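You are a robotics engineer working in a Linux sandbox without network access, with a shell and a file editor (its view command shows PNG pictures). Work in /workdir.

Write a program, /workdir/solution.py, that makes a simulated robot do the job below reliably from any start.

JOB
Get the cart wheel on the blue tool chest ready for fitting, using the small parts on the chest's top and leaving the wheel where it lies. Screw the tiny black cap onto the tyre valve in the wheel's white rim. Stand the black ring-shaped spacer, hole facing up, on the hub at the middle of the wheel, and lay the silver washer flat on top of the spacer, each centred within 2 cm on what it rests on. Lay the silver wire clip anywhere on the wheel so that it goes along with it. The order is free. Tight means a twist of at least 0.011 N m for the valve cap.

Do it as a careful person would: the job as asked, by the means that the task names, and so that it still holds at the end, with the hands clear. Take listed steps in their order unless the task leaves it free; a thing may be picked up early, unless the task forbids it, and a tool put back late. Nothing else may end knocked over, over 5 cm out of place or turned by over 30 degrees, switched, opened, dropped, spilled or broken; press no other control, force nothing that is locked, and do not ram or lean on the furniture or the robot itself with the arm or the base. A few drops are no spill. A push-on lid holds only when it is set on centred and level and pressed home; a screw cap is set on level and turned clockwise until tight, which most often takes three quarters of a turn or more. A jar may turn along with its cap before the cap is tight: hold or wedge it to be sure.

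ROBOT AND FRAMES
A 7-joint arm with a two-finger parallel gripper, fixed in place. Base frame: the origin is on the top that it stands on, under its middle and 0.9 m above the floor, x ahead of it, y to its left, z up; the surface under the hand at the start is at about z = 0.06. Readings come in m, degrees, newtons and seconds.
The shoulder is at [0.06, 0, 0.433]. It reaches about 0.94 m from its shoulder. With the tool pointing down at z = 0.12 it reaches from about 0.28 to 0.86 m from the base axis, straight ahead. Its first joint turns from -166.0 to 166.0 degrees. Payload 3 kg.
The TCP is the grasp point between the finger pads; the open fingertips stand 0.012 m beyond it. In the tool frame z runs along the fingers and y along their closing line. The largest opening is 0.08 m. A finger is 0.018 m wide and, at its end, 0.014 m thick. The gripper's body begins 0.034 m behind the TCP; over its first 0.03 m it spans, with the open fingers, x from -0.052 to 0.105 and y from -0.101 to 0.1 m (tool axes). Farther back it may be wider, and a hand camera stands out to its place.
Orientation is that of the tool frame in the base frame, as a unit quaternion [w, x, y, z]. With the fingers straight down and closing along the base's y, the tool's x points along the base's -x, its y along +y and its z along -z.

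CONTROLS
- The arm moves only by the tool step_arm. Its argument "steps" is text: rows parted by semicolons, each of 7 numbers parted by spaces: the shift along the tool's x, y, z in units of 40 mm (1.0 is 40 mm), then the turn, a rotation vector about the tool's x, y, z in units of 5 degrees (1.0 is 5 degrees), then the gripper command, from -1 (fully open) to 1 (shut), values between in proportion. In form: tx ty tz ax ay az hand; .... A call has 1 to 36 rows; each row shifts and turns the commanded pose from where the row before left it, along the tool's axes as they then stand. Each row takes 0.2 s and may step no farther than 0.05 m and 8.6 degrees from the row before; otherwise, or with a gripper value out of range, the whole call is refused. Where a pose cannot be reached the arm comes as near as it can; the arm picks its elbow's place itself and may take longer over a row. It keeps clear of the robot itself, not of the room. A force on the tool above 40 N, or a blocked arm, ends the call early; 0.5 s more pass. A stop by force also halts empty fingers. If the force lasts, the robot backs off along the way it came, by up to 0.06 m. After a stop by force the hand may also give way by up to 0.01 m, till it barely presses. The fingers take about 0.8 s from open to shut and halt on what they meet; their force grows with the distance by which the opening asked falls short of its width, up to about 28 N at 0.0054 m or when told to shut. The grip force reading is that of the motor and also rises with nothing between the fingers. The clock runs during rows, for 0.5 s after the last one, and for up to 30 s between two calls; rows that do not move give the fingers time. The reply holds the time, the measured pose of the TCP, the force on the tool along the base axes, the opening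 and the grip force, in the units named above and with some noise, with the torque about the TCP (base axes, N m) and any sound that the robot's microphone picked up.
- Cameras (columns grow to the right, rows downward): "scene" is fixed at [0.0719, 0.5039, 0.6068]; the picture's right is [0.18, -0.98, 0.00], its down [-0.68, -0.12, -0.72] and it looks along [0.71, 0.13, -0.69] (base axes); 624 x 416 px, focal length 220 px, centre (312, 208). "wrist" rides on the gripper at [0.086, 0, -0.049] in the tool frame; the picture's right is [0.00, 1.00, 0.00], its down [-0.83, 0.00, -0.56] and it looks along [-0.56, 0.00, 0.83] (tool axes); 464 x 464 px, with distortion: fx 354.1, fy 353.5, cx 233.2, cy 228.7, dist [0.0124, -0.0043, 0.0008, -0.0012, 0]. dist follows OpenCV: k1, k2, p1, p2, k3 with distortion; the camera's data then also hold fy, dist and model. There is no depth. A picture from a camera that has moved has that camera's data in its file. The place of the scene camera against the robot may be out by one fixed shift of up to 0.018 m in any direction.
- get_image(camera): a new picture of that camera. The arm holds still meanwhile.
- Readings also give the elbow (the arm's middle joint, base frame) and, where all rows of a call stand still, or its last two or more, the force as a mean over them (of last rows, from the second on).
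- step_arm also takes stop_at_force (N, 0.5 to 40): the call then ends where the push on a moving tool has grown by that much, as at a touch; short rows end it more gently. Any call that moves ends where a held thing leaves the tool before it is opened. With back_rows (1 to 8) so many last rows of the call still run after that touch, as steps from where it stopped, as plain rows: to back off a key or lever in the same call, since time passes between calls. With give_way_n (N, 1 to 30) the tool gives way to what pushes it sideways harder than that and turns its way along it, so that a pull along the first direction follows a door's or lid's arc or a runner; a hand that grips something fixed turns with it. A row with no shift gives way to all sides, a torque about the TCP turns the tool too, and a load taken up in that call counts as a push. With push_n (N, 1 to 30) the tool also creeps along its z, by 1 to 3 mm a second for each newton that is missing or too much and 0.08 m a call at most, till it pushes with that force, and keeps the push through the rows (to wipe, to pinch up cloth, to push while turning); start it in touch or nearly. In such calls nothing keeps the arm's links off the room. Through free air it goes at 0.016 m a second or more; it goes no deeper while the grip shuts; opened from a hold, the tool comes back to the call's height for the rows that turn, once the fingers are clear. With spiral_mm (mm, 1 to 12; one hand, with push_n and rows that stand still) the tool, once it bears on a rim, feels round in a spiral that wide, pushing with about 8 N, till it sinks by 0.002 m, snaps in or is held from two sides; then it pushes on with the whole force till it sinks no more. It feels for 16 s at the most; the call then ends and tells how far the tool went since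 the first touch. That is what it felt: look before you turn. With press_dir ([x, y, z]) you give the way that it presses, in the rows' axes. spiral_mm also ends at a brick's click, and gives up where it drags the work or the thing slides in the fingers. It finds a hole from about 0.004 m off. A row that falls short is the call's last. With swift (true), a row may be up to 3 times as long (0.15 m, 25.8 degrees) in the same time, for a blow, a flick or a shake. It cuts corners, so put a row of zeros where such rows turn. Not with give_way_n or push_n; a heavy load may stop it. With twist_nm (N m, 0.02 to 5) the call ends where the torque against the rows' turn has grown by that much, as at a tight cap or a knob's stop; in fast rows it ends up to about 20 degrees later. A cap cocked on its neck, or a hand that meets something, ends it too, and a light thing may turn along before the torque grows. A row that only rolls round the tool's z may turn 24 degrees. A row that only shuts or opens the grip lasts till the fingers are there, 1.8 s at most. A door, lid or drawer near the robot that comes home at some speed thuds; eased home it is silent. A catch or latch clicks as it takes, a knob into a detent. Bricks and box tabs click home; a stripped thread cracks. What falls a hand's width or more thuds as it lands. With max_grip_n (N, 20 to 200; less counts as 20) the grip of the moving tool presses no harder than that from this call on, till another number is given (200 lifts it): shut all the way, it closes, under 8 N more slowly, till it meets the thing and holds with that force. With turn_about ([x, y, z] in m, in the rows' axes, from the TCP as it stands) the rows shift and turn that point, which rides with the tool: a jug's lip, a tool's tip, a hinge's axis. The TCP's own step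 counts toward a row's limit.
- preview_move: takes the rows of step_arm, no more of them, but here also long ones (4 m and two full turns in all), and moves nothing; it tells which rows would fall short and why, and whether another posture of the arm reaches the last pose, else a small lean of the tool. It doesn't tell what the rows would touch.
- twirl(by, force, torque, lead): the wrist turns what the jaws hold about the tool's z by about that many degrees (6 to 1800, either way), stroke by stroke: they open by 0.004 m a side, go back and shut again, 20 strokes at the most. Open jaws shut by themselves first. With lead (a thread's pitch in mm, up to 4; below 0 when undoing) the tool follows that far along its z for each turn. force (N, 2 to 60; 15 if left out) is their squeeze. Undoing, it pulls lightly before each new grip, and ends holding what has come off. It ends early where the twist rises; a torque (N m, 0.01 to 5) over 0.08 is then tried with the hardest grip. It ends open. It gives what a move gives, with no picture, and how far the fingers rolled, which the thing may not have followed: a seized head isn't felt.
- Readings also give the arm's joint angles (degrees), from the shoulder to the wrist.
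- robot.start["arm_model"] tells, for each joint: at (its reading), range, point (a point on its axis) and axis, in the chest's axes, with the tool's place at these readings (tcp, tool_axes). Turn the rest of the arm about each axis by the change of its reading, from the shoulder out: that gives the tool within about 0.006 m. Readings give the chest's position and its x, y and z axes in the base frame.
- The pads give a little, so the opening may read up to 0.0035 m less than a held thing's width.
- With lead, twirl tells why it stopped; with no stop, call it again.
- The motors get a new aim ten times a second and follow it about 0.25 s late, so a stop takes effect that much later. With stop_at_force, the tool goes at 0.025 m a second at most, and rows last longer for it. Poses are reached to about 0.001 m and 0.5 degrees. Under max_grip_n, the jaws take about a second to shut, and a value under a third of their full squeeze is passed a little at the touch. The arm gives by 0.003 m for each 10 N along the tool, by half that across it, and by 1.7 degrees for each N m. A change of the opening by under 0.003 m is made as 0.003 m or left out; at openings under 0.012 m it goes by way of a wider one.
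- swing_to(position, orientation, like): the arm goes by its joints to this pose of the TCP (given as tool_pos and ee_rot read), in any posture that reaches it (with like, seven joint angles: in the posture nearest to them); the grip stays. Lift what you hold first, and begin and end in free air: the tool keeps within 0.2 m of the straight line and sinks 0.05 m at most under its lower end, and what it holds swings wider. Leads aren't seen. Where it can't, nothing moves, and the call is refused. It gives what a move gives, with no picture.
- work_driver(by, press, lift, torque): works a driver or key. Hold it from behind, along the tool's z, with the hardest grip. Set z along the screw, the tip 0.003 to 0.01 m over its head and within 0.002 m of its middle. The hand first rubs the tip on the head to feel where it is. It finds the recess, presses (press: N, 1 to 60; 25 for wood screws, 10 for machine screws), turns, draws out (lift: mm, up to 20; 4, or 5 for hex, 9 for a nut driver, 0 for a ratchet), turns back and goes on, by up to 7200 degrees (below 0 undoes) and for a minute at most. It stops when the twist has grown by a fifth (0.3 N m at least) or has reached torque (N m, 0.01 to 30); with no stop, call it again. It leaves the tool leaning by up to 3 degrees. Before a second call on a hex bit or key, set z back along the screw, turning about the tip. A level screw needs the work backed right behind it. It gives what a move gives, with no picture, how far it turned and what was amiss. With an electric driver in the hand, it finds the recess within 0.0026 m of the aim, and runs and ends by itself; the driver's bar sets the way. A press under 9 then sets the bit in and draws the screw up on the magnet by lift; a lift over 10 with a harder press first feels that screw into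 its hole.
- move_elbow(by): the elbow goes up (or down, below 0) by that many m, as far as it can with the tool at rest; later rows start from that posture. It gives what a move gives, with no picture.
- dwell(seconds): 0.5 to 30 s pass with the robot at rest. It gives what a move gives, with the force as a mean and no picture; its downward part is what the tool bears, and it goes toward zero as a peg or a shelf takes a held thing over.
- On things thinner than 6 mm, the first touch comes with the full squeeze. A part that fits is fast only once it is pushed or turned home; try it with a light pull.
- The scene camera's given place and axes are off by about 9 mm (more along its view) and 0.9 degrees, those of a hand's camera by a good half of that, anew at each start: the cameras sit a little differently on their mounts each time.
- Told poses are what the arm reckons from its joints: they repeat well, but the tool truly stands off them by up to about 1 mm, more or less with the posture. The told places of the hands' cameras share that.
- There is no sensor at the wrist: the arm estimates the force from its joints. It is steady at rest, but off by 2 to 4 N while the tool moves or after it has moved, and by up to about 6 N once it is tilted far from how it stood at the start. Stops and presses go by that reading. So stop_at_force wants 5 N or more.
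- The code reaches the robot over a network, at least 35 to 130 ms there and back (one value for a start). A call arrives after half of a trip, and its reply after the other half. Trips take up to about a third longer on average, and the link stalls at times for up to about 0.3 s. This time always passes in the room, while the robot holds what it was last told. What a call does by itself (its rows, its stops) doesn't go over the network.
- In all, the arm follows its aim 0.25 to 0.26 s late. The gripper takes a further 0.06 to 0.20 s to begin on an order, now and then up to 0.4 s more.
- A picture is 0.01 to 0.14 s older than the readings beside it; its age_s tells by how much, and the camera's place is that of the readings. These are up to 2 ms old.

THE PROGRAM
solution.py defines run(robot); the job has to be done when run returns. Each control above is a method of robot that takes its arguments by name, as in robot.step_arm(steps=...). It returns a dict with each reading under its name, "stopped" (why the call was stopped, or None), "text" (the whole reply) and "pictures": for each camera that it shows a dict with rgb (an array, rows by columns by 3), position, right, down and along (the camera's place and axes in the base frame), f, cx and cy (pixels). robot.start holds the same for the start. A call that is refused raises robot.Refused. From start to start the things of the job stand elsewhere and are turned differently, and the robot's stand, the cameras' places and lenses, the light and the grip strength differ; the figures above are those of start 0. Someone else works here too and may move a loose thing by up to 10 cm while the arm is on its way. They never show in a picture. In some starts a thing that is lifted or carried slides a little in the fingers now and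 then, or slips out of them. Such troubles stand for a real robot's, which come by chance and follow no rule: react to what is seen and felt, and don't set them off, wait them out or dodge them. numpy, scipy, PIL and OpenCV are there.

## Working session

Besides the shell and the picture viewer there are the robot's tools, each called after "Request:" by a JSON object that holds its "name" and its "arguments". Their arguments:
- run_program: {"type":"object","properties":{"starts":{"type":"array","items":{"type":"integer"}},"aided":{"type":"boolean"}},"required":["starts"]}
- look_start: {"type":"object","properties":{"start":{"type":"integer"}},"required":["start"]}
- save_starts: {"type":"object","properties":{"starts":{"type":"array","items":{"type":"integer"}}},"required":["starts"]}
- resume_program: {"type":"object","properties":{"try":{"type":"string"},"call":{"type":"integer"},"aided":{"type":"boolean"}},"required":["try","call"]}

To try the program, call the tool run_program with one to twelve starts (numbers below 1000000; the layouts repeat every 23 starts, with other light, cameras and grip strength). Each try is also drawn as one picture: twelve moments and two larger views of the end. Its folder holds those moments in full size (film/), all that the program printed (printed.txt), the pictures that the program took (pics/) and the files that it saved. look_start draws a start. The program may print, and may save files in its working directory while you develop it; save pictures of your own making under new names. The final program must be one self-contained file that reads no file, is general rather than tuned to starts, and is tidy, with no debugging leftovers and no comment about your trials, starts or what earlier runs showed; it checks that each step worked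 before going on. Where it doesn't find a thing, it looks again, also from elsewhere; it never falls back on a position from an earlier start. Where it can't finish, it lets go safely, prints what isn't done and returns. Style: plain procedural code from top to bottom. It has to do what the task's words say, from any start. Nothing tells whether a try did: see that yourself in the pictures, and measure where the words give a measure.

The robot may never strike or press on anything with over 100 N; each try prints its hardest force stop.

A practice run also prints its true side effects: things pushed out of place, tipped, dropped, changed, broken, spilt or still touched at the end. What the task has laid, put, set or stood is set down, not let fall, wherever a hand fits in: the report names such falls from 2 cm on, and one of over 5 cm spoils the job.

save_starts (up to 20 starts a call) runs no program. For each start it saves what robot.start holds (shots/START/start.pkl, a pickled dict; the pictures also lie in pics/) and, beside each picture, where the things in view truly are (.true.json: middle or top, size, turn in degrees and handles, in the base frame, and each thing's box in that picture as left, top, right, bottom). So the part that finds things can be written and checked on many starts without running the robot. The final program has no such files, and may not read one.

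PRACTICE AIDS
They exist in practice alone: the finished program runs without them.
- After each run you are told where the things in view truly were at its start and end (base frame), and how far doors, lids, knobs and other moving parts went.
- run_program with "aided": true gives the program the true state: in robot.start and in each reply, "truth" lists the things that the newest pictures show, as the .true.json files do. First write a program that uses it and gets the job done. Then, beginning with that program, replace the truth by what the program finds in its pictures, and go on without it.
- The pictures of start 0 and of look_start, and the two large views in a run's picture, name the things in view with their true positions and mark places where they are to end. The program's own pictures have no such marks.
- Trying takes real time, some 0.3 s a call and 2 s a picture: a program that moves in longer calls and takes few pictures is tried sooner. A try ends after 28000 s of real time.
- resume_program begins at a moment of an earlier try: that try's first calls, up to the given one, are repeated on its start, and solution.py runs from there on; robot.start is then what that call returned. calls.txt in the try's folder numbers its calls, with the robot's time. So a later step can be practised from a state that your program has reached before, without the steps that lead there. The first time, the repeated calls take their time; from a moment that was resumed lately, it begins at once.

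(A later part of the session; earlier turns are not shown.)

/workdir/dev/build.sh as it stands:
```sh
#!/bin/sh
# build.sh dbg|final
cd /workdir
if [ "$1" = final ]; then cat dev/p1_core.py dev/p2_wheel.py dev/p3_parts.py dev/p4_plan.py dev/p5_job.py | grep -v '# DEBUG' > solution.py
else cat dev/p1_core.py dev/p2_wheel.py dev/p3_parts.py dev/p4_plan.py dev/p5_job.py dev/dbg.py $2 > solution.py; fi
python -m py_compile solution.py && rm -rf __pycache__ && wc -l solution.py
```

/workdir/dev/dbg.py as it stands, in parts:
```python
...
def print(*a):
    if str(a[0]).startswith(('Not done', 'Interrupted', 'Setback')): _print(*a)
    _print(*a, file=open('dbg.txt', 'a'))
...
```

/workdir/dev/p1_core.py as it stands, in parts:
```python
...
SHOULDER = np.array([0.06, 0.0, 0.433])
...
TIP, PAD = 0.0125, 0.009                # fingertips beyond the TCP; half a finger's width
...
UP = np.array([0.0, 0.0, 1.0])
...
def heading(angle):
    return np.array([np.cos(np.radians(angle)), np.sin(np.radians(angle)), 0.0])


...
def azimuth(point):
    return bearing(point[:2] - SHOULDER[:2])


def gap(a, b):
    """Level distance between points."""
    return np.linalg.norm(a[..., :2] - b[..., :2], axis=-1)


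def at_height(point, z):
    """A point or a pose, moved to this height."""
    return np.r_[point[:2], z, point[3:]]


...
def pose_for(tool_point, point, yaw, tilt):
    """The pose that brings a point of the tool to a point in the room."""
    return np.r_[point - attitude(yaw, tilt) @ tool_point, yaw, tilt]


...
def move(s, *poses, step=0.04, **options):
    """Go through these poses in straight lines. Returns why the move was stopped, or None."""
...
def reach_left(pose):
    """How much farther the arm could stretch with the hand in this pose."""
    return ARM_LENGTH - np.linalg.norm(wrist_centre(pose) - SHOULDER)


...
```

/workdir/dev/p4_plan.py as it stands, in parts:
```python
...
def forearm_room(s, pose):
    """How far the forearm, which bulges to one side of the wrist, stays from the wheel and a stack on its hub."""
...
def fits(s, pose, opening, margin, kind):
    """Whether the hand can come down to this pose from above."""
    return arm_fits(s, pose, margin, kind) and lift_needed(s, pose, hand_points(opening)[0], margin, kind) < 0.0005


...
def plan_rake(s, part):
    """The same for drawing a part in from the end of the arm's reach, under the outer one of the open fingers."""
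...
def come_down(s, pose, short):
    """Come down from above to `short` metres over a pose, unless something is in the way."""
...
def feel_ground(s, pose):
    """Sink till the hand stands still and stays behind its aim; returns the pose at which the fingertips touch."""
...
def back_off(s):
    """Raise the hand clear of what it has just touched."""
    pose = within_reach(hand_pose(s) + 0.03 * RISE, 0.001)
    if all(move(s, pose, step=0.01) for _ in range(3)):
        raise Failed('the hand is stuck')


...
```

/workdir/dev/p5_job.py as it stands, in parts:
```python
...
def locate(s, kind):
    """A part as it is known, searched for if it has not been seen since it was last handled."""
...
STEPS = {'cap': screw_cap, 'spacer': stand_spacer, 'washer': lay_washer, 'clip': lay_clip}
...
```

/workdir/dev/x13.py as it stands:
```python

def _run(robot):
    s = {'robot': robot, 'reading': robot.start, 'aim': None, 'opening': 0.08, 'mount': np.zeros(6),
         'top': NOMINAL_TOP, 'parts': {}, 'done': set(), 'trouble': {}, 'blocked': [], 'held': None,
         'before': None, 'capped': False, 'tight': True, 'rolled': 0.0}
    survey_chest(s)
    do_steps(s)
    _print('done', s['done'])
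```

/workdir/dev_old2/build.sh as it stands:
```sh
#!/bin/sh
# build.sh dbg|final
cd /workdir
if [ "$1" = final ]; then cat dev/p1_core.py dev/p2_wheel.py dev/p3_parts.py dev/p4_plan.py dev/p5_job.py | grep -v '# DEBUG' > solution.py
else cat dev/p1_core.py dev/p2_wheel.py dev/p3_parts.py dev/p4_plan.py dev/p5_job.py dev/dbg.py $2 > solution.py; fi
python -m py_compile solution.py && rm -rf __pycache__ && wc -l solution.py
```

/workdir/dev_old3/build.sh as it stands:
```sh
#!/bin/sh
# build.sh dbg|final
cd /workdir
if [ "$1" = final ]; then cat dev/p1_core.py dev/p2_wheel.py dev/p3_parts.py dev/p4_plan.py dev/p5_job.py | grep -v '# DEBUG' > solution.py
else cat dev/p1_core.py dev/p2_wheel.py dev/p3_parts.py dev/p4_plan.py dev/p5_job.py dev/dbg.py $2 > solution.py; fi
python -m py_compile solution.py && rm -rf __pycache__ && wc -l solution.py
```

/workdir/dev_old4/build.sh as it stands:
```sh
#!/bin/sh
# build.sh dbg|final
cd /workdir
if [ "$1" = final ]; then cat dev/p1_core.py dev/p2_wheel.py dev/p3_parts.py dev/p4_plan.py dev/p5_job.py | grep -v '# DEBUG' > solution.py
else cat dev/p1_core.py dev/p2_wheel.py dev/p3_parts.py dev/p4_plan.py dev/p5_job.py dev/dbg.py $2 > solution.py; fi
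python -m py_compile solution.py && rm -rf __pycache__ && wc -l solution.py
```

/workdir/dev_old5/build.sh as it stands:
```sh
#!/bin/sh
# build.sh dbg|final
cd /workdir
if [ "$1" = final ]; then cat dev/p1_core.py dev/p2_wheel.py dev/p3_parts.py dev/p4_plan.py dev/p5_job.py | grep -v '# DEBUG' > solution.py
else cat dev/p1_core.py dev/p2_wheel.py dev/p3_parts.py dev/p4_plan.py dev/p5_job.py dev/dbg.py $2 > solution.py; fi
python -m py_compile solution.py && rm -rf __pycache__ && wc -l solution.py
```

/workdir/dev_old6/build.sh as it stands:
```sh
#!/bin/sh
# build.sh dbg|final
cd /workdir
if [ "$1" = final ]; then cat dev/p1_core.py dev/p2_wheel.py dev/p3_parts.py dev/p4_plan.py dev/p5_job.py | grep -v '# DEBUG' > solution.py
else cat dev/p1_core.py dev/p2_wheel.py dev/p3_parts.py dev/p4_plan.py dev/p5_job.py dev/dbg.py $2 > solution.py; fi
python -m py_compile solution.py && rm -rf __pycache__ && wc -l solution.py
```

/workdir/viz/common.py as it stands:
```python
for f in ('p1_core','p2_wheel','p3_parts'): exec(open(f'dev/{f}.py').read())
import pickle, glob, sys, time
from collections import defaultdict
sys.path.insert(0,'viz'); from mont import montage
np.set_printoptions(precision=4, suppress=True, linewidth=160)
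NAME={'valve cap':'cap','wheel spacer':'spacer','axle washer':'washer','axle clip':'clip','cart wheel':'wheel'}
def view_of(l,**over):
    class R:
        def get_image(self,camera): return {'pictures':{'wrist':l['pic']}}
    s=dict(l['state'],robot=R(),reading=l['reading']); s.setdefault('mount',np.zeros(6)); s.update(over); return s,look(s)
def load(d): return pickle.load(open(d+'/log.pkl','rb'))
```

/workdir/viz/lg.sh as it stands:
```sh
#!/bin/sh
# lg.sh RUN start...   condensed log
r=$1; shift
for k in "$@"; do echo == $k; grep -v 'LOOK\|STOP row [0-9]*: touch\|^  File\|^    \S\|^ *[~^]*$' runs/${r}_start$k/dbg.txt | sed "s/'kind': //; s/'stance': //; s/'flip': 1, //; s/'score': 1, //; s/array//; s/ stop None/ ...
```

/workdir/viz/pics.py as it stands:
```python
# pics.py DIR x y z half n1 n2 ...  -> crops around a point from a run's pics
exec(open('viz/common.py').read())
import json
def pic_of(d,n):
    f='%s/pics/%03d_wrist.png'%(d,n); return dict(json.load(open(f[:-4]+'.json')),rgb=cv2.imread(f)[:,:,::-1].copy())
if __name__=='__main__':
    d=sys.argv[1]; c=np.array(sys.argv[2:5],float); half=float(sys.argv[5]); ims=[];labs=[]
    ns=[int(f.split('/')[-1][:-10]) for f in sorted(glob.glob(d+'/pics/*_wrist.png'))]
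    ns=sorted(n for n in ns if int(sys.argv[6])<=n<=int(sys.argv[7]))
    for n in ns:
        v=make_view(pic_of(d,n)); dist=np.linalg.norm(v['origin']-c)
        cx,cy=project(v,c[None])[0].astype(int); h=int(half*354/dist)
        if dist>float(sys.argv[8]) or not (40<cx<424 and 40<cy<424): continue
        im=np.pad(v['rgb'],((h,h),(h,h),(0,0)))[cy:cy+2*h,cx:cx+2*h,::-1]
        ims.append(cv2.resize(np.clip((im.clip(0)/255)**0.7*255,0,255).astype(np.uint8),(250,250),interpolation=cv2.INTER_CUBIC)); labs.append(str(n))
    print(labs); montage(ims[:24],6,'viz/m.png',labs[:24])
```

```bash
cd /workdir && cat > dev/x12.py <<'E'


# injection: push the spacer and the washer out to the end of reach before they are taken
STEPS.pop('cap'); STEPS.pop('clip')
_take, PUSHED = take, set()
def take(s, kind):
    if kind not in PUSHED:
        PUSHED.add(kind)
        rng = np.random.default_rng(int(abs(s['mount'][0]) * 1e7) + len(kind + str(len(PUSHED))))
        part = locate(s, kind); away = azimuth(part['pos']); out = np.r_[heading(away), 0, 0]
        if kind == 'spacer':
            tip = np.array([-PAD, 0.0, TIP])
            start = pose_for(tip, part['pos'] - 0.036 * heading(away) + 0.002 * UP, away + 180, -30)
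            end = start
            while reach_left(end) > 0.004 and forearm_room(s, end) > 0.001: end = end + 0.001 * out
            s['opening'] = 0.0
            come_down(s, start, 0.0); move(s, end, step=0.005); move(s, end - 0.01 * out); back_off(s)
            part.update(seen=None, pos=part['pos'] + (end - start)[:3])
        else:
            for d in np.arange(rng.uniform(0.88, 0.9), 0.85, -0.002):
                plan = plan_rake(s, dict(part, pos=at_height(SHOULDER + d * heading(away), s['top'])))
                if plan: break
            end = plan[0][1]; start = end - (d - gap(part['pos'], SHOULDER)) * out
            print('INJECT to', d, fits(s, start, 0.08, 0.0, kind))
            if fits(s, start, 0.08, 0.0, kind):
                s['opening'] = 0.08
                come_down(s, start, 0.003); z = feel_ground(s, start)[2] - 0.001
                move(s, at_height(start, z)); move(s, at_height(end, z), step=0.005); back_off(s)
                part.update(seen=None, pos=part['pos'] + (end - start)[:3])
        print('INJECTED', kind)
    _take(s, kind)
E
sh dev/build.sh dbg dev/x12.py
```

```text
1530 solution.py
```

Request:
{"name": "run_program", "arguments": {"starts": [48,51,53,58,68,57], "aided": true}}

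```text
start 48: the program ran to its end; ended at 427 s after 205 calls; force stops 0; side effects: none; picture: runs/046_start48/film.png
truly, at the start (base frame, m): cart wheel middle [0.438, 0.354, 0.103], turned 135.0 degrees; wheel spacer middle [0.523, 0.711, 0.071], turned 43.0 degrees; axle washer middle [0.677, 0.591, 0.061], turned 53.0 degrees; axle clip middle [0.671, 0.441, 0.061], turned 135.0 degrees
truly, at the end (base frame, m): cart wheel middle [0.438, 0.354, 0.103], turned 135.0 degrees; wheel spacer middle [0.438, 0.354, 0.154], turned 40.0 degrees; axle washer middle [0.44, 0.354, 0.166], turned 55.0 degrees; axle clip middle [0.671, 0.441, 0.061], turned 135.0 degrees; valve cap middle [0.474, 0.601, 0.066], turned 135.0 degrees; top tool chest drawer middle [0.432, 0.488, -0.03], slid to 0.0 (shut 0.0, open 0.375); second tool chest drawer middle [0.432, 0.488, -0.126], slid to 0.0 (shut 0.0, open 0.375)
truly, parts that move: top tool chest drawer slides from 0 (shut) to 375 (open) mm: 0 at the start, 0 to 0 on the way, 0 at the end; second tool chest drawer slides from 0 (shut) to 375 (open) mm: 0 at the start, 0 to 0 on the way, 0 at the end; third tool chest drawer slides from 0 (shut) to 375 (open) mm: 0 at the start, 0 to 0 on the way, 0 at the end; fourth tool chest drawer slides from 0 (shut) to 375 (open) mm: 0 at the start, 0 to 0 on the way, 0 at the end

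start 51: the program ran to its end; ended at 434 s after 204 calls; force stops 0; side effects: none; picture: runs/046_start51/film.png
truly, at the start (base frame, m): cart wheel middle [0.436, 0.327, 0.103], turned 140.0 degrees; wheel spacer middle [0.542, 0.548, 0.071], turned -33.0 degrees; axle washer middle [0.651, 0.561, 0.061], turned 41.0 degrees; axle clip middle [0.742, 0.441, 0.061], turned 135.0 degrees
truly, at the end (base frame, m): cart wheel middle [0.436, 0.327, 0.103], turned 140.0 degrees; wheel spacer middle [0.437, 0.327, 0.154], turned -116.0 degrees; axle washer middle [0.437, 0.327, 0.166], turned 20.0 degrees; axle clip middle [0.742, 0.441, 0.061], turned 135.0 degrees; top tool chest drawer middle [0.502, 0.488, -0.03], slid to 0.0 (shut 0.0, open 0.375); valve cap middle [0.544, 0.601, 0.066], turned 135.0 degrees; second tool chest drawer middle [0.502, 0.488, -0.126], slid to 0.0 (shut 0.0, open 0.375)
truly, parts that move: top tool chest drawer slides from 0 (shut) to 375 (open) mm: 0 at the start, 0 to 0 on the way, 0 at the end; second tool chest drawer slides from 0 (shut) to 375 (open) mm: 0 at the start, 0 to 0 on the way, 0 at the end; third tool chest drawer slides from 0 (shut) to 375 (open) mm: 0 at the start, 0 to 0 on the way, 0 at the end; fourth tool chest drawer slides from 0 (shut) to 375 (open) mm: 0 at the start, 0 to 0 on the way, 0 at the end
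Setback with the spacer: the hand met something on its way down.
Setback with the spacer: a move was stopped in row 5: the held thing left the tool.
Setback with the spacer: a move was stopped in row 6: the held thing left the tool.

start 53: the program ran to its end; ended at 334 s after 163 calls; force stops 0; side effects: none; picture: runs/046_start53/film.png
truly, at the start (base frame, m): cart wheel middle [0.513, 0.288, 0.103], turned 47.0 degrees; wheel spacer middle [0.537, 0.55, 0.071], turned -46.0 degrees; axle washer middle [0.671, 0.576, 0.061], turned 37.0 degrees
truly, at the end (base frame, m): cart wheel middle [0.513, 0.288, 0.103], turned 47.0 degrees; wheel spacer middle [0.514, 0.289, 0.154], turned -45.0 degrees; axle washer middle [0.515, 0.29, 0.166], turned 19.0 degrees; top tool chest drawer middle [0.467, 0.452, -0.03], slid to 0.0 (shut 0.0, open 0.375); second tool chest drawer middle [0.467, 0.452, -0.126], slid to 0.0 (shut 0.0, open 0.375)
truly, parts that move: top tool chest drawer slides from 0 (shut) to 375 (open) mm: 0 at the start, 0 to 0 on the way, 0 at the end; second tool chest drawer slides from 0 (shut) to 375 (open) mm: 0 at the start, 0 to 0 on the way, 0 at the end; third tool chest drawer slides from 0 (shut) to 375 (open) mm: 0 at the start, 0 to 0 on the way, 0 at the end; fourth tool chest drawer slides from 0 (shut) to 375 (open) mm: 0 at the start, 0 to 0 on the way, 0 at the end
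Setback with the spacer: the hand met something on its way down.

start 58: the program ran to its end; ended at 191 s after 98 calls; force stops 0; side effects: none; picture: runs/046_start58/film.png
truly, at the start (base frame, m): cart wheel middle [0.438, 0.354, 0.103], turned 135.0 degrees; wheel spacer middle [0.639, 0.596, 0.071], turned -168.0 degrees; axle washer middle [0.681, 0.523, 0.061], turned 23.0 degrees; axle clip middle [0.671, 0.441, 0.061], turned 135.0 degrees; valve cap middle [0.474, 0.601, 0.066], turned 135.0 degrees
truly, at the end (base frame, m): cart wheel middle [0.438, 0.354, 0.103], turned 135.0 degrees; wheel spacer middle [0.439, 0.354, 0.154], turned -168.0 degrees; axle washer middle [0.44, 0.352, 0.166], turned 19.0 degrees; axle clip middle [0.671, 0.441, 0.061], turned 135.0 degrees; top tool chest drawer middle [0.432, 0.488, -0.03], slid to 0.0 (shut 0.0, open 0.375)
truly, parts that move: top tool chest drawer slides from 0 (shut) to 375 (open) mm: 0 at the start, 0 to 0 on the way, 0 at the end

start 68: the program ran to its end; ended at 193 s after 96 calls; force stops 0; side effects: none; picture: runs/046_start68/film.png
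truly, at the start (base frame, m): cart wheel middle [0.474, 0.318, 0.103], turned 135.0 degrees; wheel spacer middle [0.697, 0.569, 0.071], turned -68.0 degrees; axle washer middle [0.684, 0.51, 0.061], turned 88.0 degrees; axle clip middle [0.707, 0.405, 0.061], turned 135.0 degrees
truly, at the end (base frame, m): cart wheel middle [0.474, 0.318, 0.103], turned 135.0 degrees; wheel spacer middle [0.474, 0.319, 0.154], turned -69.0 degrees; axle washer middle [0.474, 0.319, 0.166], turned 107.0 degrees; axle clip middle [0.707, 0.405, 0.061], turned 135.0 degrees; top tool chest drawer middle [0.467, 0.452, -0.03], slid to 0.0 (shut 0.0, open 0.375); second tool chest drawer middle [0.467, 0.452, -0.126], slid to 0.0 (shut 0.0, open 0.375)
truly, parts that move: top tool chest drawer slides from 0 (shut) to 375 (open) mm: 0 at the start, 0 to 0 on the way, 0 at the end; second tool chest drawer slides from 0 (shut) to 375 (open) mm: 0 at the start, 0 to 0 on the way, 0 at the end; third tool chest drawer slides from 0 (shut) to 375 (open) mm: 0 at the start, 0 to 0 on the way, 0 at the end

start 57: the program ran to its end; ended at 197 s after 99 calls; force stops 0; side effects: none; picture: runs/046_start57/film.png
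truly, at the start (base frame, m): cart wheel middle [0.402, 0.286, 0.103], turned 63.0 degrees; wheel spacer middle [0.627, 0.549, 0.071], turned 159.0 degrees; axle washer middle [0.666, 0.512, 0.061], turned 42.0 degrees; axle clip middle [0.707, 0.405, 0.061], turned 135.0 degrees; valve cap middle [0.509, 0.566, 0.066], turned 135.0 degrees; top tool chest drawer middle [0.467, 0.452, -0.03], slid to 0.0 (shut 0.0, open 0.375)
truly, at the end (base frame, m): cart wheel middle [0.402, 0.286, 0.103], turned 63.0 degrees; wheel spacer middle [0.402, 0.286, 0.154], turned 157.0 degrees; axle washer middle [0.403, 0.287, 0.166], turned 43.0 degrees; axle clip middle [0.707, 0.405, 0.061], turned 135.0 degrees; top tool chest drawer middle [0.467, 0.452, -0.03], slid to 0.0 (shut 0.0, open 0.375); second tool chest drawer middle [0.467, 0.452, -0.126], slid to 0.0 (shut 0.0, open 0.375)
truly, parts that move: top tool chest drawer slides from 0 (shut) to 375 (open) mm: 0 at the start, 0 to 0 on the way, 0 at the end; second tool chest drawer slides from 0 (shut) to 375 (open) mm: 0 at the start, 0 to 0 on the way, 0 at the end; third tool chest drawer slides from 0 (shut) to 375 (open) mm: 0 at the start, 0 to 0 on the way, 0 at the end; fourth tool chest drawer slides from 0 (shut) to 375 (open) mm: 0 at the start, 0 to 0 on the way, 0 at the end
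```

```bash
cd /workdir && W=135 sh viz/lg.sh 046 48 51 53 58 68 57 | grep -v 'wheel check\|^review\|Setback\|^feel\|^chest\|SEEN.*review\|^slid \|STOP' | sed 's/ \(clip\|cap\)\[[^]]*\]\/[0-9]*\/-\?[0-9]*//g; s/\[(.*)\] //' | awk '!/^SEEN/ || $3!=p {print} {p=$3}'
```

```text
== 48
INJECTED spacer
SEEN 18 examine t=88 spacer[543 742  11]/0/35 washer[677 591   1]/0/53
examined [541. 743.   0.] spacer upright [543.3 742.   11.5] -7.0
slide spacer [  0.5577   0.6973   0.0979 196.923  -33.    ] [-0.0273 -0.0419  0.      0.      0.    ] 0.4022470962473432
 134.0 drawn | pos [0.5309 0.6557 0.0941] ang [197. -33.] w 0.0015
SEEN 23 examine t=142 spacer[528 666  11]/0/40 washer[677 591   1]/0/53
examined [531. 662.   0.] spacer upright [527.8 666.5  11.5] -7.0
 175.2 gripped | pos [0.5276 0.6656 0.077 ] ang [235. -10.] w 0.0230
 181.9 touch 0.0010 | pos [0.4382 0.3532 0.1594] ang [235. -10.] w 0.0228 stop row 5: touch
INJECT to 0.8939025378486144 True
INJECTED washer
SEEN 33 examine t=231 spacer[438 354  94]/0/40 washer[706 619   1]/0/54
examined [705. 619.   0.] washer upright [705.3 619.    1.5] -7.0
slide washer [ 0.6478  0.6181  0.0779 78.8098 32.    ] [-0.0144 -0.0138  0.      0.      0.    ] 0.3763383175697205
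 266.6 drawn | pos [0.6325 0.6043 0.0754] ang [78. 32.] w 0.0000
SEEN 38 examine t=278 spacer[438 354  94]/0/40 washer[696 623   1]/0/55
examined [696. 622.   0.] washer upright [696.3 623.5   1.5] -7.0
slide washer [ 0.6411  0.6242  0.0779 79.4194 32.    ] [-0.0143 -0.014   0.      0.      0.    ] 0.37325024566486203
 313.1 drawn | pos [0.6269 0.6108 0.0771] ang [79. 32.] w 0.0000
SEEN 43 examine t=324 spacer[438 354  94]/0/40 washer[648 618   1]/0/53
examined [648. 617.   0.] washer upright [647.8 617.8   1.5] -7.0
slide washer [  0.6494   0.6195   0.0778 226.4246 -27.    ] [-0.0551 -0.058   0.      0.      0.    ] 0.3370203512988288
 363.8 drawn | pos [0.593  0.5614 0.0773] ang [227. -27.] w 0.0002
SEEN 48 examine t=370 spacer[438 354  94]/0/40 washer[595 563   1]/0/54
examined [595. 563.   0.] washer upright [595.1 563.5   1.5] -7.0
 406.0 gripped | pos [0.5951 0.5642 0.0728] ang [227.   0.] w 0.0285
 411.8 touch -0.0001 | pos [0.4399 0.3547 0.1769] ang [227.   0.] w 0.0285 stop row 5: touch
== 51
  82.8 FAILED spacer the hand met something on its way down | pos [0.5201 0.5214 0.1262] ang [228. -30.] w 0.0000 stop row 2: touch
 121.1 gripped | pos [0.5413 0.5483 0.0742] ang [229.   0.] w 0.0236
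 123.9 FAILED spacer a move was stopped in row 5: the held thing left the tool | pos [0.5011 0.4647 0.1666] ang [229.  -0.] w 0.0000 st
SEEN 27 examine t=155 spacer[576 511  11]/180/-158 washer[651 561   1]/0/41
examined [575. 507.   0.] spacer upright [575.1 511.7  11.4] -7.0
 187.9 gripped | pos [0.5746 0.5121 0.0742] ang [225.   0.] w 0.0223
 190.4 FAILED spacer a move was stopped in row 6: the held thing left the tool | pos [0.5197 0.4393 0.1679] ang [225.  -0.] w 0.0000 st
SEEN 36 examine t=222 spacer[562 555  11]/90/160 washer[651 561   1]/0/41
examined [560. 565.   0.] spacer lying [560.6 555.4  12.4] 70
shift spacer [  0.5606   0.5554   0.0729 250.       0.    ] 0 [0.     0.     0.0005] 0.024 -> [  0.6716   0.3354   0.0729 170.       0.
 257.6 gripped | pos [0.5607 0.5552 0.0727] ang [250.  -0.] w 0.0217
 263.8 touch 0.0000 | pos [0.6722 0.3357 0.0729] ang [170.  -0.] w 0.0214 stop row 7: touch
SEEN 41 examine t=271 spacer[674 335  11]/90/80 washer[651 561   1]/0/41
examined [681. 334.   0.] spacer lying [672.4 335.9  12.4] 172
shift spacer [  0.6763   0.3354   0.0799 172.      28.    ] -70 [0.     0.     0.0085] 0.024 -> [  0.6755   0.3312   0.0777 -48.     -4
 302.8 gripped | pos [0.6759 0.3358 0.0798] ang [172.  28.] w 0.0220
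 314.9 touch 0.0019 | pos [0.6759 0.3318 0.0796] ang [-48. -42.] w 0.0217 stop row 5: touch
SEEN 46 examine t=329 spacer[672 336  11]/0/-116 washer[651 561   1]/0/41
examined [665. 336.   0.] spacer upright [671.9 336.2  11.4] -7.0
 362.2 gripped | pos [0.6711 0.3364 0.0743] ang [209.   0.] w 0.0236
 368.4 touch -0.0003 | pos [0.4356 0.3272 0.1566] ang [209.   0.] w 0.0236 stop row 5: touch
INJECT to 0.8889194951150549 False
INJECTED washer
 407.7 gripped | pos [0.6528 0.5636 0.0744] ang [224. -12.] w 0.0267
 414.2 touch 0.0000 | pos [0.4355 0.3261 0.1785] ang [223. -12.] w 0.0267 stop row 5: touch
== 53
  84.0 FAILED spacer the hand met something on its way down | pos [0.5155 0.5248 0.1022] ang [229. -30.] w 0.0000 stop row 2: touch
 119.1 gripped | pos [0.5374 0.5493 0.0757] ang [129.   0.] w 0.0239
 125.7 touch 0.0006 | pos [0.514  0.2886 0.1579] ang [129.   0.] w 0.0239 stop row 5: touch
INJECT to 0.8827382094005404 True
INJECTED washer
SEEN 28 examine t=172 spacer[514 289  94]/0/-45 washer[700 602   1]/0/38
examined [699. 602.   0.] washer upright [699.8 603.2   1.8] -7.0
slide washer [  0.7032   0.5563   0.0782 183.3149 -33.    ] [-0.0146 -0.0137  0.      0.      0.    ] 0.3654036923970413
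 214.1 drawn | pos [0.6888 0.5431 0.0752] ang [183. -33.] w 0.0043
SEEN 33 examine t=223 spacer[514 289  94]/0/-45 washer[688 555   1]/0/26
examined [689. 555.   0.] washer upright [687.8 555.2   1.8] -7.0
slide washer [  0.6901   0.5573   0.0779 221.4897 -24.    ] [-0.0375 -0.0331  0.      0.      0.    ] 0.3182969652053862
 263.0 drawn | pos [0.6528 0.5244 0.0768] ang [221. -24.] w 0.0000
SEEN 38 examine t=269 spacer[514 289  94]/0/-45 washer[650 524   1]/0/26
examined [651. 524.   0.] washer upright [650.3 524.4   1.8] -7.0
 307.2 gripped | pos [0.6487 0.5255 0.0727] ang [222.  -2.] w 0.0267
 313.9 touch -0.0005 | pos [0.5136 0.2886 0.1771] ang [222.  -2.] w 0.0267 stop row 6: touch
== 58
INJECTED spacer
SEEN 18 examine t=86 spacer[639 596  11]/0/-168 washer[681 523   1]/0/23
examined [640. 593.   0.] spacer upright [639.3 595.6  11.5] -7.0
 119.3 gripped | pos [0.6388 0.5954 0.0765] ang [226. -16.] w 0.0234
 126.0 touch -0.0003 | pos [0.439  0.3526 0.1587] ang [226. -16.] w 0.0234 stop row 5: touch
INJECT to 0.881126306866967 False
INJECTED washer
 165.6 gripped | pos [0.6833 0.5238 0.0744] ang [220. -10.] w 0.0266
 171.4 touch 0.0002 | pos [0.4404 0.3541 0.1785] ang [220. -10.] w 0.0266 stop row 6: touch
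== 68
INJECTED spacer
SEEN 18 examine t=87 spacer[697 569  11]/0/-68 washer[684 510   1]/0/88
examined [697. 566.   0.] spacer upright [696.6 568.3  11. ] -7.0
 120.7 gripped | pos [0.6953 0.5679 0.0766] ang [222. -26.] w 0.0223
 127.6 touch 0.0000 | pos [0.4727 0.3175 0.1592] ang [222. -26.] w 0.0223 stop row 7: touch
INJECT to 0.8837638462832488 False
INJECTED washer
 166.7 gripped | pos [0.6846 0.5113 0.0729] ang [219.  -8.] w 0.0267
 172.8 touch -0.0002 | pos [0.4708 0.3174 0.1774] ang [219.  -8.] w 0.0267 stop row 7: touch
== 57
INJECTED spacer
SEEN 18 examine t=92 spacer[627 549  11]/0/159 washer[666 512   1]/0/42
examined [625. 547.   0.] spacer upright [626.3 548.4  11. ] -7.0
 125.5 gripped | pos [0.626  0.5482 0.0747] ang [224.  -2.] w 0.0225
 132.3 touch 0.0007 | pos [0.4013 0.2857 0.1575] ang [224.  -2.] w 0.0222 stop row 5: touch
INJECT to 0.8808409416160934 False
INJECTED washer
 169.8 gripped | pos [0.667  0.5125 0.0718] ang [220.  -4.] w 0.0285
 176.1 touch -0.0002 | pos [0.404  0.2873 0.1769] ang [220.  -4.] w 0.0285 stop row 6: touch
```

```bash
cd /workdir && sh dev/build.sh dbg
```

```text
1499 solution.py
```

Request:
{"name": "run_program", "arguments": {"starts": [344,336,207,260,30,315], "aided": true}}

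```text
start 344: the program ran to its end; ended at 570 s after 211 calls; force stops 0; side effects: none; picture: runs/047_start344/film.png
truly, at the start (base frame, m): cart wheel middle [0.474, 0.318, 0.103], turned 135.0 degrees; wheel spacer middle [0.697, 0.569, 0.071], turned -68.0 degrees; axle washer middle [0.684, 0.51, 0.061], turned 88.0 degrees; axle clip middle [0.707, 0.405, 0.061], turned 135.0 degrees
truly, at the end (base frame, m): cart wheel middle [0.474, 0.318, 0.103], turned 135.0 degrees; wheel spacer middle [0.475, 0.319, 0.154], turned -69.0 degrees; axle washer middle [0.475, 0.32, 0.166], turned -160.0 degrees; axle clip middle [0.589, 0.357, 0.146], turned 20.0 degrees; valve cap middle [0.437, 0.355, 0.132], turned 135.0 degrees; top tool chest drawer middle [0.467, 0.452, -0.03], slid to 0.0 (shut 0.0, open 0.375); second tool chest drawer middle [0.467, 0.452, -0.126], slid to 0.0 (shut 0.0, open 0.375)
truly, parts that move: top tool chest drawer slides from 0 (shut) to 375 (open) mm: 0 at the start, 0 to 0 on the way, 0 at the end; second tool chest drawer slides from 0 (shut) to 375 (open) mm: 0 at the start, 0 to 0 on the way, 0 at the end; third tool chest drawer slides from 0 (shut) to 375 (open) mm: 0 at the start, 0 to 0 on the way, 0 at the end; fourth tool chest drawer slides from 0 (shut) to 375 (open) mm: 0 at the start, 0 to 0 on the way, 0 at the end
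Setback with the washer: a move was stopped in row 11: the held thing left the tool.

start 336: the program ran to its end; ended at 449 s after 154 calls; force stops 0; side effects: none; picture: runs/047_start336/film.png
truly, at the start (base frame, m): cart wheel middle [0.279, -0.398, 0.103], turned 18.0 degrees; wheel spacer middle [0.616, -0.527, 0.071], turned -14.0 degrees; axle washer middle [0.472, -0.574, 0.061], turned 43.0 degrees
truly, at the end (base frame, m): cart wheel middle [0.279, -0.398, 0.103], turned 19.0 degrees; wheel spacer middle [0.278, -0.397, 0.154], turned -14.0 degrees; axle washer middle [0.279, -0.398, 0.166], turned 43.0 degrees; axle clip middle [0.338, -0.505, 0.146], turned -59.0 degrees; valve cap middle [0.328, -0.381, 0.132], turned 45.0 degrees; top tool chest drawer middle [0.488, -0.432, -0.03], slid to 0.0 (shut 0.0, open 0.375); second tool chest drawer middle [0.488, -0.432, -0.126], slid to 0.0 (shut 0.0, open 0.375)
truly, parts that move: top tool chest drawer slides from 0 (shut) to 375 (open) mm: 0 at the start, 0 to 0 on the way, 0 at the end; second tool chest drawer slides from 0 (shut) to 375 (open) mm: 0 at the start, 0 to 0 on the way, 0 at the end; third tool chest drawer slides from 0 (shut) to 375 (open) mm: 0 at the start, 0 to 0 on the way, 0 at the end; fourth tool chest drawer slides from 0 (shut) to 375 (open) mm: 0 at the start, 0 to 0 on the way, 0 at the end

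start 207: the program ran to its end; ended at 604 s after 233 calls; force stops 0; side effects: none; picture: runs/047_start207/film.png
truly, at the start (base frame, m): cart wheel middle [0.485, 0.277, 0.103], turned -176.0 degrees; wheel spacer middle [0.589, 0.564, 0.071], turned 98.0 degrees; axle washer middle [0.647, 0.538, 0.061], turned 131.0 degrees; axle clip middle [0.742, 0.441, 0.061], turned 135.0 degrees
truly, at the end (base frame, m): cart wheel middle [0.484, 0.277, 0.103], turned -176.0 degrees; wheel spacer middle [0.484, 0.278, 0.154], turned 98.0 degrees; axle washer middle [0.484, 0.279, 0.166], turned -121.0 degrees; axle clip middle [0.59, 0.339, 0.146], turned 32.0 degrees; valve cap middle [0.433, 0.273, 0.132], turned 134.0 degrees; top tool chest drawer middle [0.502, 0.488, -0.03], slid to 0.0 (shut 0.0, open 0.375); second tool chest drawer middle [0.502, 0.488, -0.126], slid to 0.0 (shut 0.0, open 0.375)
truly, parts that move: top tool chest drawer slides from 0 (shut) to 375 (open) mm: 0 at the start, 0 to 0 on the way, 0 at the end; second tool chest drawer slides from 0 (shut) to 375 (open) mm: 0 at the start, 0 to 0 on the way, 0 at the end; third tool chest drawer slides from 0 (shut) to 375 (open) mm: 0 at the start, 0 to 0 on the way, 0 at the end; fourth tool chest drawer slides from 0 (shut) to 375 (open) mm: 0 at the start, 0 to 0 on the way, 0 at the end
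Setback with the washer: a move was stopped in row 9: the held thing left the tool.
Setback with the washer: a move was stopped in row 9: the held thing left the tool.

start 260: the program ran to its end; ended at 485 s after 170 calls; force stops 0; side effects: none; picture: runs/047_start260/film.png
truly, at the start (base frame, m): cart wheel middle [0.513, 0.288, 0.103], turned 47.0 degrees; wheel spacer middle [0.537, 0.55, 0.071], turned -46.0 degrees; axle washer middle [0.671, 0.576, 0.061], turned 37.0 degrees; axle clip middle [0.707, 0.405, 0.061], turned 135.0 degrees; valve cap middle [0.509, 0.566, 0.066], turned 135.0 degrees
truly, at the end (base frame, m): cart wheel middle [0.513, 0.288, 0.103], turned 47.0 degrees; wheel spacer middle [0.514, 0.289, 0.154], turned -46.0 degrees; axle washer middle [0.516, 0.289, 0.166], turned 40.0 degrees; axle clip middle [0.62, 0.348, 0.146], turned 30.0 degrees; valve cap middle [0.549, 0.326, 0.132], turned 149.0 degrees; top tool chest drawer middle [0.467, 0.452, -0.03], slid to 0.0 (shut 0.0, open 0.375); second tool chest drawer middle [0.467, 0.452, -0.126], slid to 0.0 (shut 0.0, open 0.375)
truly, parts that move: top tool chest drawer slides from 0 (shut) to 375 (open) mm: 0 at the start, 0 to 0 on the way, 0 at the end; second tool chest drawer slides from 0 (shut) to 375 (open) mm: 0 at the start, 0 to 0 on the way, 0 at the end; third tool chest drawer slides from 0 (shut) to 375 (open) mm: 0 at the start, 0 to 0 on the way, 0 at the end; fourth tool chest drawer slides from 0 (shut) to 375 (open) mm: 0 at the start, 0 to 0 on the way, 0 at the end

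start 30: the program ran to its end; ended at 494 s after 171 calls; force stops 0; side effects: none; picture: runs/047_start30/film.png
truly, at the start (base frame, m): cart wheel middle [0.513, 0.288, 0.103], turned 47.0 degrees; wheel spacer middle [0.537, 0.55, 0.071], turned -46.0 degrees; axle washer middle [0.671, 0.576, 0.061], turned 37.0 degrees; axle clip middle [0.707, 0.405, 0.061], turned 135.0 degrees
truly, at the end (base frame, m): cart wheel middle [0.513, 0.288, 0.103], turned 47.0 degrees; wheel spacer middle [0.513, 0.289, 0.154], turned -47.0 degrees; axle washer middle [0.514, 0.289, 0.166], turned 38.0 degrees; axle clip middle [0.62, 0.347, 0.146], turned 31.0 degrees; valve cap middle [0.549, 0.326, 0.132], turned 149.0 degrees; top tool chest drawer middle [0.467, 0.452, -0.03], slid to 0.0 (shut 0.0, open 0.375); second tool chest drawer middle [0.467, 0.452, -0.126], slid to 0.0 (shut 0.0, open 0.375)
truly, parts that move: top tool chest drawer slides from 0 (shut) to 375 (open) mm: 0 at the start, 0 to 0 on the way, 0 at the end; second tool chest drawer slides from 0 (shut) to 375 (open) mm: 0 at the start, 0 to 0 on the way, 0 at the end; third tool chest drawer slides from 0 (shut) to 375 (open) mm: 0 at the start, 0 to 0 on the way, 0 at the end; fourth tool chest drawer slides from 0 (shut) to 375 (open) mm: 0 at the start, 0 to 0 on the way, 0 at the end

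start 315: the program ran to its end; ended at 472 s after 154 calls; force stops 0; side effects: none; picture: runs/047_start315/film.png
truly, at the start (base frame, m): cart wheel middle [0.415, 0.302, 0.103], turned 13.0 degrees; wheel spacer middle [0.552, 0.631, 0.071], turned 172.0 degrees; axle washer middle [0.645, 0.453, 0.061], turned 101.0 degrees; axle clip middle [0.707, 0.405, 0.061], turned 135.0 degrees; valve cap middle [0.509, 0.566, 0.066], turned 135.0 degrees; top tool chest drawer middle [0.467, 0.452, -0.03], slid to 0.0 (shut 0.0, open 0.375)
truly, at the end (base frame, m): cart wheel middle [0.415, 0.302, 0.103], turned 13.0 degrees; wheel spacer middle [0.415, 0.301, 0.154], turned 171.0 degrees; axle washer middle [0.417, 0.302, 0.166], turned 105.0 degrees; axle clip middle [0.531, 0.339, 0.146], turned 19.0 degrees; valve cap middle [0.466, 0.314, 0.132], turned 135.0 degrees; top tool chest drawer middle [0.467, 0.452, -0.03], slid to 0.0 (shut 0.0, open 0.375); second tool chest drawer middle [0.467, 0.452, -0.126], slid to 0.0 (shut 0.0, open 0.375)
truly, parts that move: top tool chest drawer slides from 0 (shut) to 375 (open) mm: 0 at the start, 0 to 0 on the way, 0 at the end; second tool chest drawer slides from 0 (shut) to 375 (open) mm: 0 at the start, 0 to 0 on the way, 0 at the end; third tool chest drawer slides from 0 (shut) to 375 (open) mm: 0 at the start, 0 to 0 on the way, 0 at the end; fourth tool chest drawer slides from 0 (shut) to 375 (open) mm: 0 at the start, 0 to 0 on the way, 0 at the end
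```

```bash
cd /workdir && printf "\n\nSTEPS.pop('cap'); STEPS.pop('clip')\n" > dev/x13.py && sh dev/build.sh dbg dev/x13.py; cat dev/x5.py
```

```text
1502 solution.py


# fault injection: the fingers open part way along the first carry of each part to the wheel
INJECT = dict(cap=1.0, spacer=1.0, washer=0.7, clip=0.5)
DROP = []
_carry, _send_rows = carry, send_rows
def carry(s, pose):
    global rng
    if 'rng' not in globals(): rng = np.random.default_rng(int(abs(s['mount'][0]) * 1e7))
    if sys._getframe(1).f_code.co_name == 'bring_to_wheel' and rng.random() < INJECT.pop(s['held']['part']['kind'], 0):
        DROP.append(rng.uniform(0.1, 1.0))
    _carry(s, pose)
def send_rows(s, rows, **options):
    if not DROP: return _send_rows(s, rows, **options)
    k = int(DROP.pop() * len(rows)) - 1
    print('INJECT at row', k, 'of', len(rows))
    s['opening'] = s['held']['width'] + 0.01
    steps = '; '.join(' '.join('%.5f' % v for v in [*row, 1.0 if i < k else 1.0 - s['opening'] / 0.04]) for i, row in enumerate(rows))
    return command(s, 'step_arm', steps=steps, **options)
```

Request:
{"name": "resume_program", "arguments": {"try": "045_start344", "call": 107, "aided": true}}

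```text
start 344: the program ran to its end; ended at 1586 s after 558 calls; force stops 0; side effects: none; picture: runs/048_start344/film.png
truly, at the start (base frame, m): cart wheel middle [0.474, 0.318, 0.103], turned 135.0 degrees; wheel spacer middle [0.697, 0.569, 0.071], turned -68.0 degrees; axle washer middle [0.684, 0.51, 0.061], turned 88.0 degrees; axle clip middle [0.707, 0.405, 0.061], turned 135.0 degrees
truly, at the end (base frame, m): cart wheel middle [0.474, 0.318, 0.103], turned 135.0 degrees; wheel spacer middle [0.474, 0.318, 0.154], turned -84.0 degrees; axle washer middle [0.46, 0.383, 0.119], turned 48.0 degrees; axle clip middle [0.707, 0.405, 0.061], turned 135.0 degrees; valve cap middle [0.437, 0.355, 0.132], turned 133.0 degrees; top tool chest drawer middle [0.467, 0.452, -0.03], slid to 0.0 (shut 0.0, open 0.375); second tool chest drawer middle [0.467, 0.452, -0.126], slid to 0.0 (shut 0.0, open 0.375)
truly, parts that move: top tool chest drawer slides from 0 (shut) to 375 (open) mm: 0 at the start, 0 to 0 on the way, 0 at the end; second tool chest drawer slides from 0 (shut) to 375 (open) mm: 0 at the start, 0 to 0 on the way, 0 at the end; third tool chest drawer slides from 0 (shut) to 375 (open) mm: 0 at the start, 0 to 0 on the way, 0 at the end; fourth tool chest drawer slides from 0 (shut) to 375 (open) mm: 0 at the start, 0 to 0 on the way, 0 at the end
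Setback with the washer: a move was stopped in row 12: the held thing left the tool.
Setback with the washer: there is no room to grip it.
Setback with the washer: there is no room to grip it.
Setback with the washer: there is no room to grip it.
Not done: the washer is not in its place (there is no room to grip it).
```

```bash
cd /workdir && W=150 sh viz/lg.sh 048 344 | grep -v 'wheel check\|^review\|Setback\|^feel\|^chest\|^slid \|STOP' | sed 's/ \(clip\|cap\|spacer\)\[[^]]*\]\/[0-9]*\/-\?[0-9]*//g' | awk '!/^SEEN/ || $3!=p {print} {p=$3}' | head -70; python viz/pics.py runs/048_start344 0.46 0.383 0.119 0.05 190 260 0.25
```

```text
== 344
SEEN 14 review t=387 washer[710 605   1]/0/94
slide washer [ 0.6567  0.6093  0.0772 77.9728 32.    ] [-0.0146 -0.0136  0.      0.      0.    ] 0.3716385130956947
 417.6 drawn | pos [0.6419 0.5954 0.0758] ang [78. 32.] w 0.0006
SEEN 19 examine t=433 washer[684 612   1]/0/92
examined [682. 611.   0.] [('cap', 0.29), ('washer', 0.87), ('clip', 0.24)] washer upright [683.3 612.1   0.8] -7.0
slide washer [  0.6888   0.5654   0.0771 184.4814 -29.    ] [-0.0143 -0.014   0.      0.      0.    ] 0.361236129424767
 472.8 drawn | pos [0.6745 0.5506 0.0751] ang [184. -29.] w 0.0053
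SEEN 24 examine t=480 washer[672 565   1]/0/86
examined [673. 566.   0.] [('cap', 0.27), ('washer', 0.86), ('clip', 0.19)] washer upright [672.  565.6   0.8] -7.0
 515.2 gripped | pos [0.6746 0.5676 0.0744] ang [223. -18.] w 0.0288
 518.3 FAILED washer a move was stopped in row 12: the held thing left the tool | pos [0.4751 0.321  0.1858] ang [223. -18.] w 0.0000 stop row 12: the
SEEN 28 review t=524 washer[460 383  59]/129/48
changes [(([-0.013,  0.066,  0.047]), array([0.158], dtype=float32)), (array([ 0.016 , -0.138 ,  0.0827]), array([0.0074], dtype=float32)), (array([-0
SEEN 33 examine t=550 washer[460 383  59]/129/48
examined [460. 384.  47.] [('washer', 0.19)] washer upright [459.2 385.8  47.8] -7.0
SEEN 45 examine t=596 washer[460 383  59]/129/48
examined [362. 173.   0.] [('cap', 0.16), ('washer', 0.17), ('clip', 0.38)] clip upright [338.8 200.6   1.1] 125
SEEN 54 examine t=638 washer[460 383  59]/129/48
examined [275. 374.   0.] [('cap', 0.05), ('washer', 0.04), ('clip', 0.15)] clip upright [307.  341.8   1.1] 67
SEEN 59 examine t=667 washer[460 383  59]/129/48
examined [298. 351.   0.] [('cap', 0.14), ('washer', 0.07), ('clip', 0.29)] clip upright [315.5 362.1   1.1] 245
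SEEN 68 examine t=704 washer[460 383  59]/129/48
examined [713. 414.   0.] [('cap', 0.25), ('washer', 0.14), ('clip', 0.7)] clip upright [705.8 401.8   1.1] 47
SEEN 78 examine t=748 washer[460 383  59]/129/48
examined [869. 495.   0.] [('cap', 0.11), ('washer', 0.1), ('clip', 0.17)] washer upright [874.3 491.1   0.8] -7.0
SEEN 85 examine t=780 washer[460 383  59]/129/48
examined [415.  53.   0.] [('cap', 0.09), ('washer', 0.06), ('clip', 0.16)] clip upright [431.8  21.1   1.1] 317
SEEN 91 examine t=815 washer[460 383  59]/129/48
examined [403. 131.   0.] [('cap', 0.13), ('washer', 0.14), ('clip', 0.31)] clip upright [374.  162.6   1.1] 142
SEEN 95 examine t=842 washer[460 383  59]/129/48
examined [365. 149.   0.] [('cap', 0.18), ('washer', 0.1), ('clip', 0.31)] clip upright [352.5 180.3   1.1] 127
 846.6 FAILED washer there is no room to grip it | pos [0.3653 0.1502 0.1764] ang [-64.  -5.] w 0.0798
SEEN 97 review t=893 washer[460 383  59]/129/48
changes [(([-0.013,  0.066,  0.047]), array([0.157], dtype=float32)), (array([-0.086 , -0.11  ,  0.0823]), array([0.0594], dtype=float32)), (array([-0
SEEN 101 examine t=919 washer[460 383  59]/129/48
examined [460. 384.  47.] [('washer', 0.2)] washer upright [459.4 386.6  47.8] -7.0
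SEEN 107 examine t=949 washer[460 383  59]/129/48
examined [387. 208.  82.] [('washer', -0.0)] washer upright [406.7 189.6  85.8] -7.0
SEEN 110 examine t=965 washer[460 383  59]/129/48
examined [715. 414.   0.] [('cap', 0.25), ('washer', 0.15), ('clip', 0.7)] clip upright [705.8 402.1   1.1] 47
SEEN 126 examine t=1029 washer[460 383  59]/129/48
examined [275. 374.   0.] [('cap', 0.05), ('washer', 0.04), ('clip', 0.16)] clip upright [307.3 343.8   1.1] 65
SEEN 131 examine t=1058 washer[460 383  59]/129/48
examined [296. 353.   0.] [('cap', 0.12), ('washer', 0.06), ('clip', 0.28)] clip upright [316.3 366.6   1.1] 255
SEEN 146 examine t=1114 washer[460 383  59]/129/48
examined [868. 498.   0.] [('cap', 0.09), ('washer', 0.1), ('clip', 0.2)] clip upright [870.3 497.6   1.1] 135
SEEN 153 examine t=1147 washer[460 383  59]/129/48
examined [415.  51.   0.] [('cap', 0.11), ('washer', 0.04), ('clip', 0.15)] clip upright [433.3  19.6   1.1] 135
SEEN 159 examine t=1182 washer[460 383  59]/129/48
examined [400. 132.   0.] [('cap', 0.11), ('washer', 0.08), ('clip', 0.3)] clip upright [372.3 163.1   1.1] 138
SEEN 163 examine t=1208 washer[460 383  59]/129/48
examined [367. 149.   0.] [('cap', 0.1), ('washer', 0.08), ('clip', 0.28)] clip upright [356.3 178.8   1.1] 310
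1212.6 FAILED washer there is no room to grip it | pos [0.3663 0.1501 0.1772] ang [-64.  -5.] w 0.0798
SEEN 165 review t=1260 washer[460 383  59]/129/48
changes [(([-0.013,  0.066,  0.047]), array([0.158], dtype=float32)), (array([-0.086 , -0.11  ,  0.0823]), array([0.05], dtype=float32)), (array([-0.0
SEEN 169 examine t=1285 washer[460 383  59]/129/48
examined [460. 384.  47.] [('washer', 0.18)] washer upright [459.4 385.6  47.8] -7.0
SEEN 175 examine t=1315 washer[460 383  59]/129/48
examined [387. 208.  82.] [('washer', -0.0)] washer upright [381.2 199.3  82.8] -7.0
SEEN 190 examine t=1369 washer[460 383  59]/129/48
examined [274. 374.   0.] [('cap', 0.06), ('washer', 0.05), ('clip', 0.13)] washer upright [291.5 363.8   0.8] -7.0
SEEN 195 examine t=1398 washer[460 383  59]/129/48
examined [298. 353.   0.] [('cap', 0.13), ('washer', 0.08), ('clip', 0.29)] clip upright [318.  365.3   1.1] 250
SEEN 210 examine t=1454 washer[460 383  59]/129/48
examined [869. 495.   0.] [('cap', 0.12), ('washer', 0.09), ('clip', 0.21)] clip upright [864.8 503.3   1.1] 135
SEEN 217 examine t=1486 washer[460 383  59]/129/48
examined [406. 129.   0.] [('cap', 0.15), ('washer', 0.13), ('clip', 0.32)] clip upright [437.3 132.1   1.1] 345
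SEEN 223 examine t=1522 washer[460 383  59]/129/48
examined [362. 153.   0.] [('cap', 0.14), ('washer', 0.08), ('clip', 0.29)] clip upright [351.8 184.3   1.1] 308
['237', '243', '249', '253', '255', '257']
```

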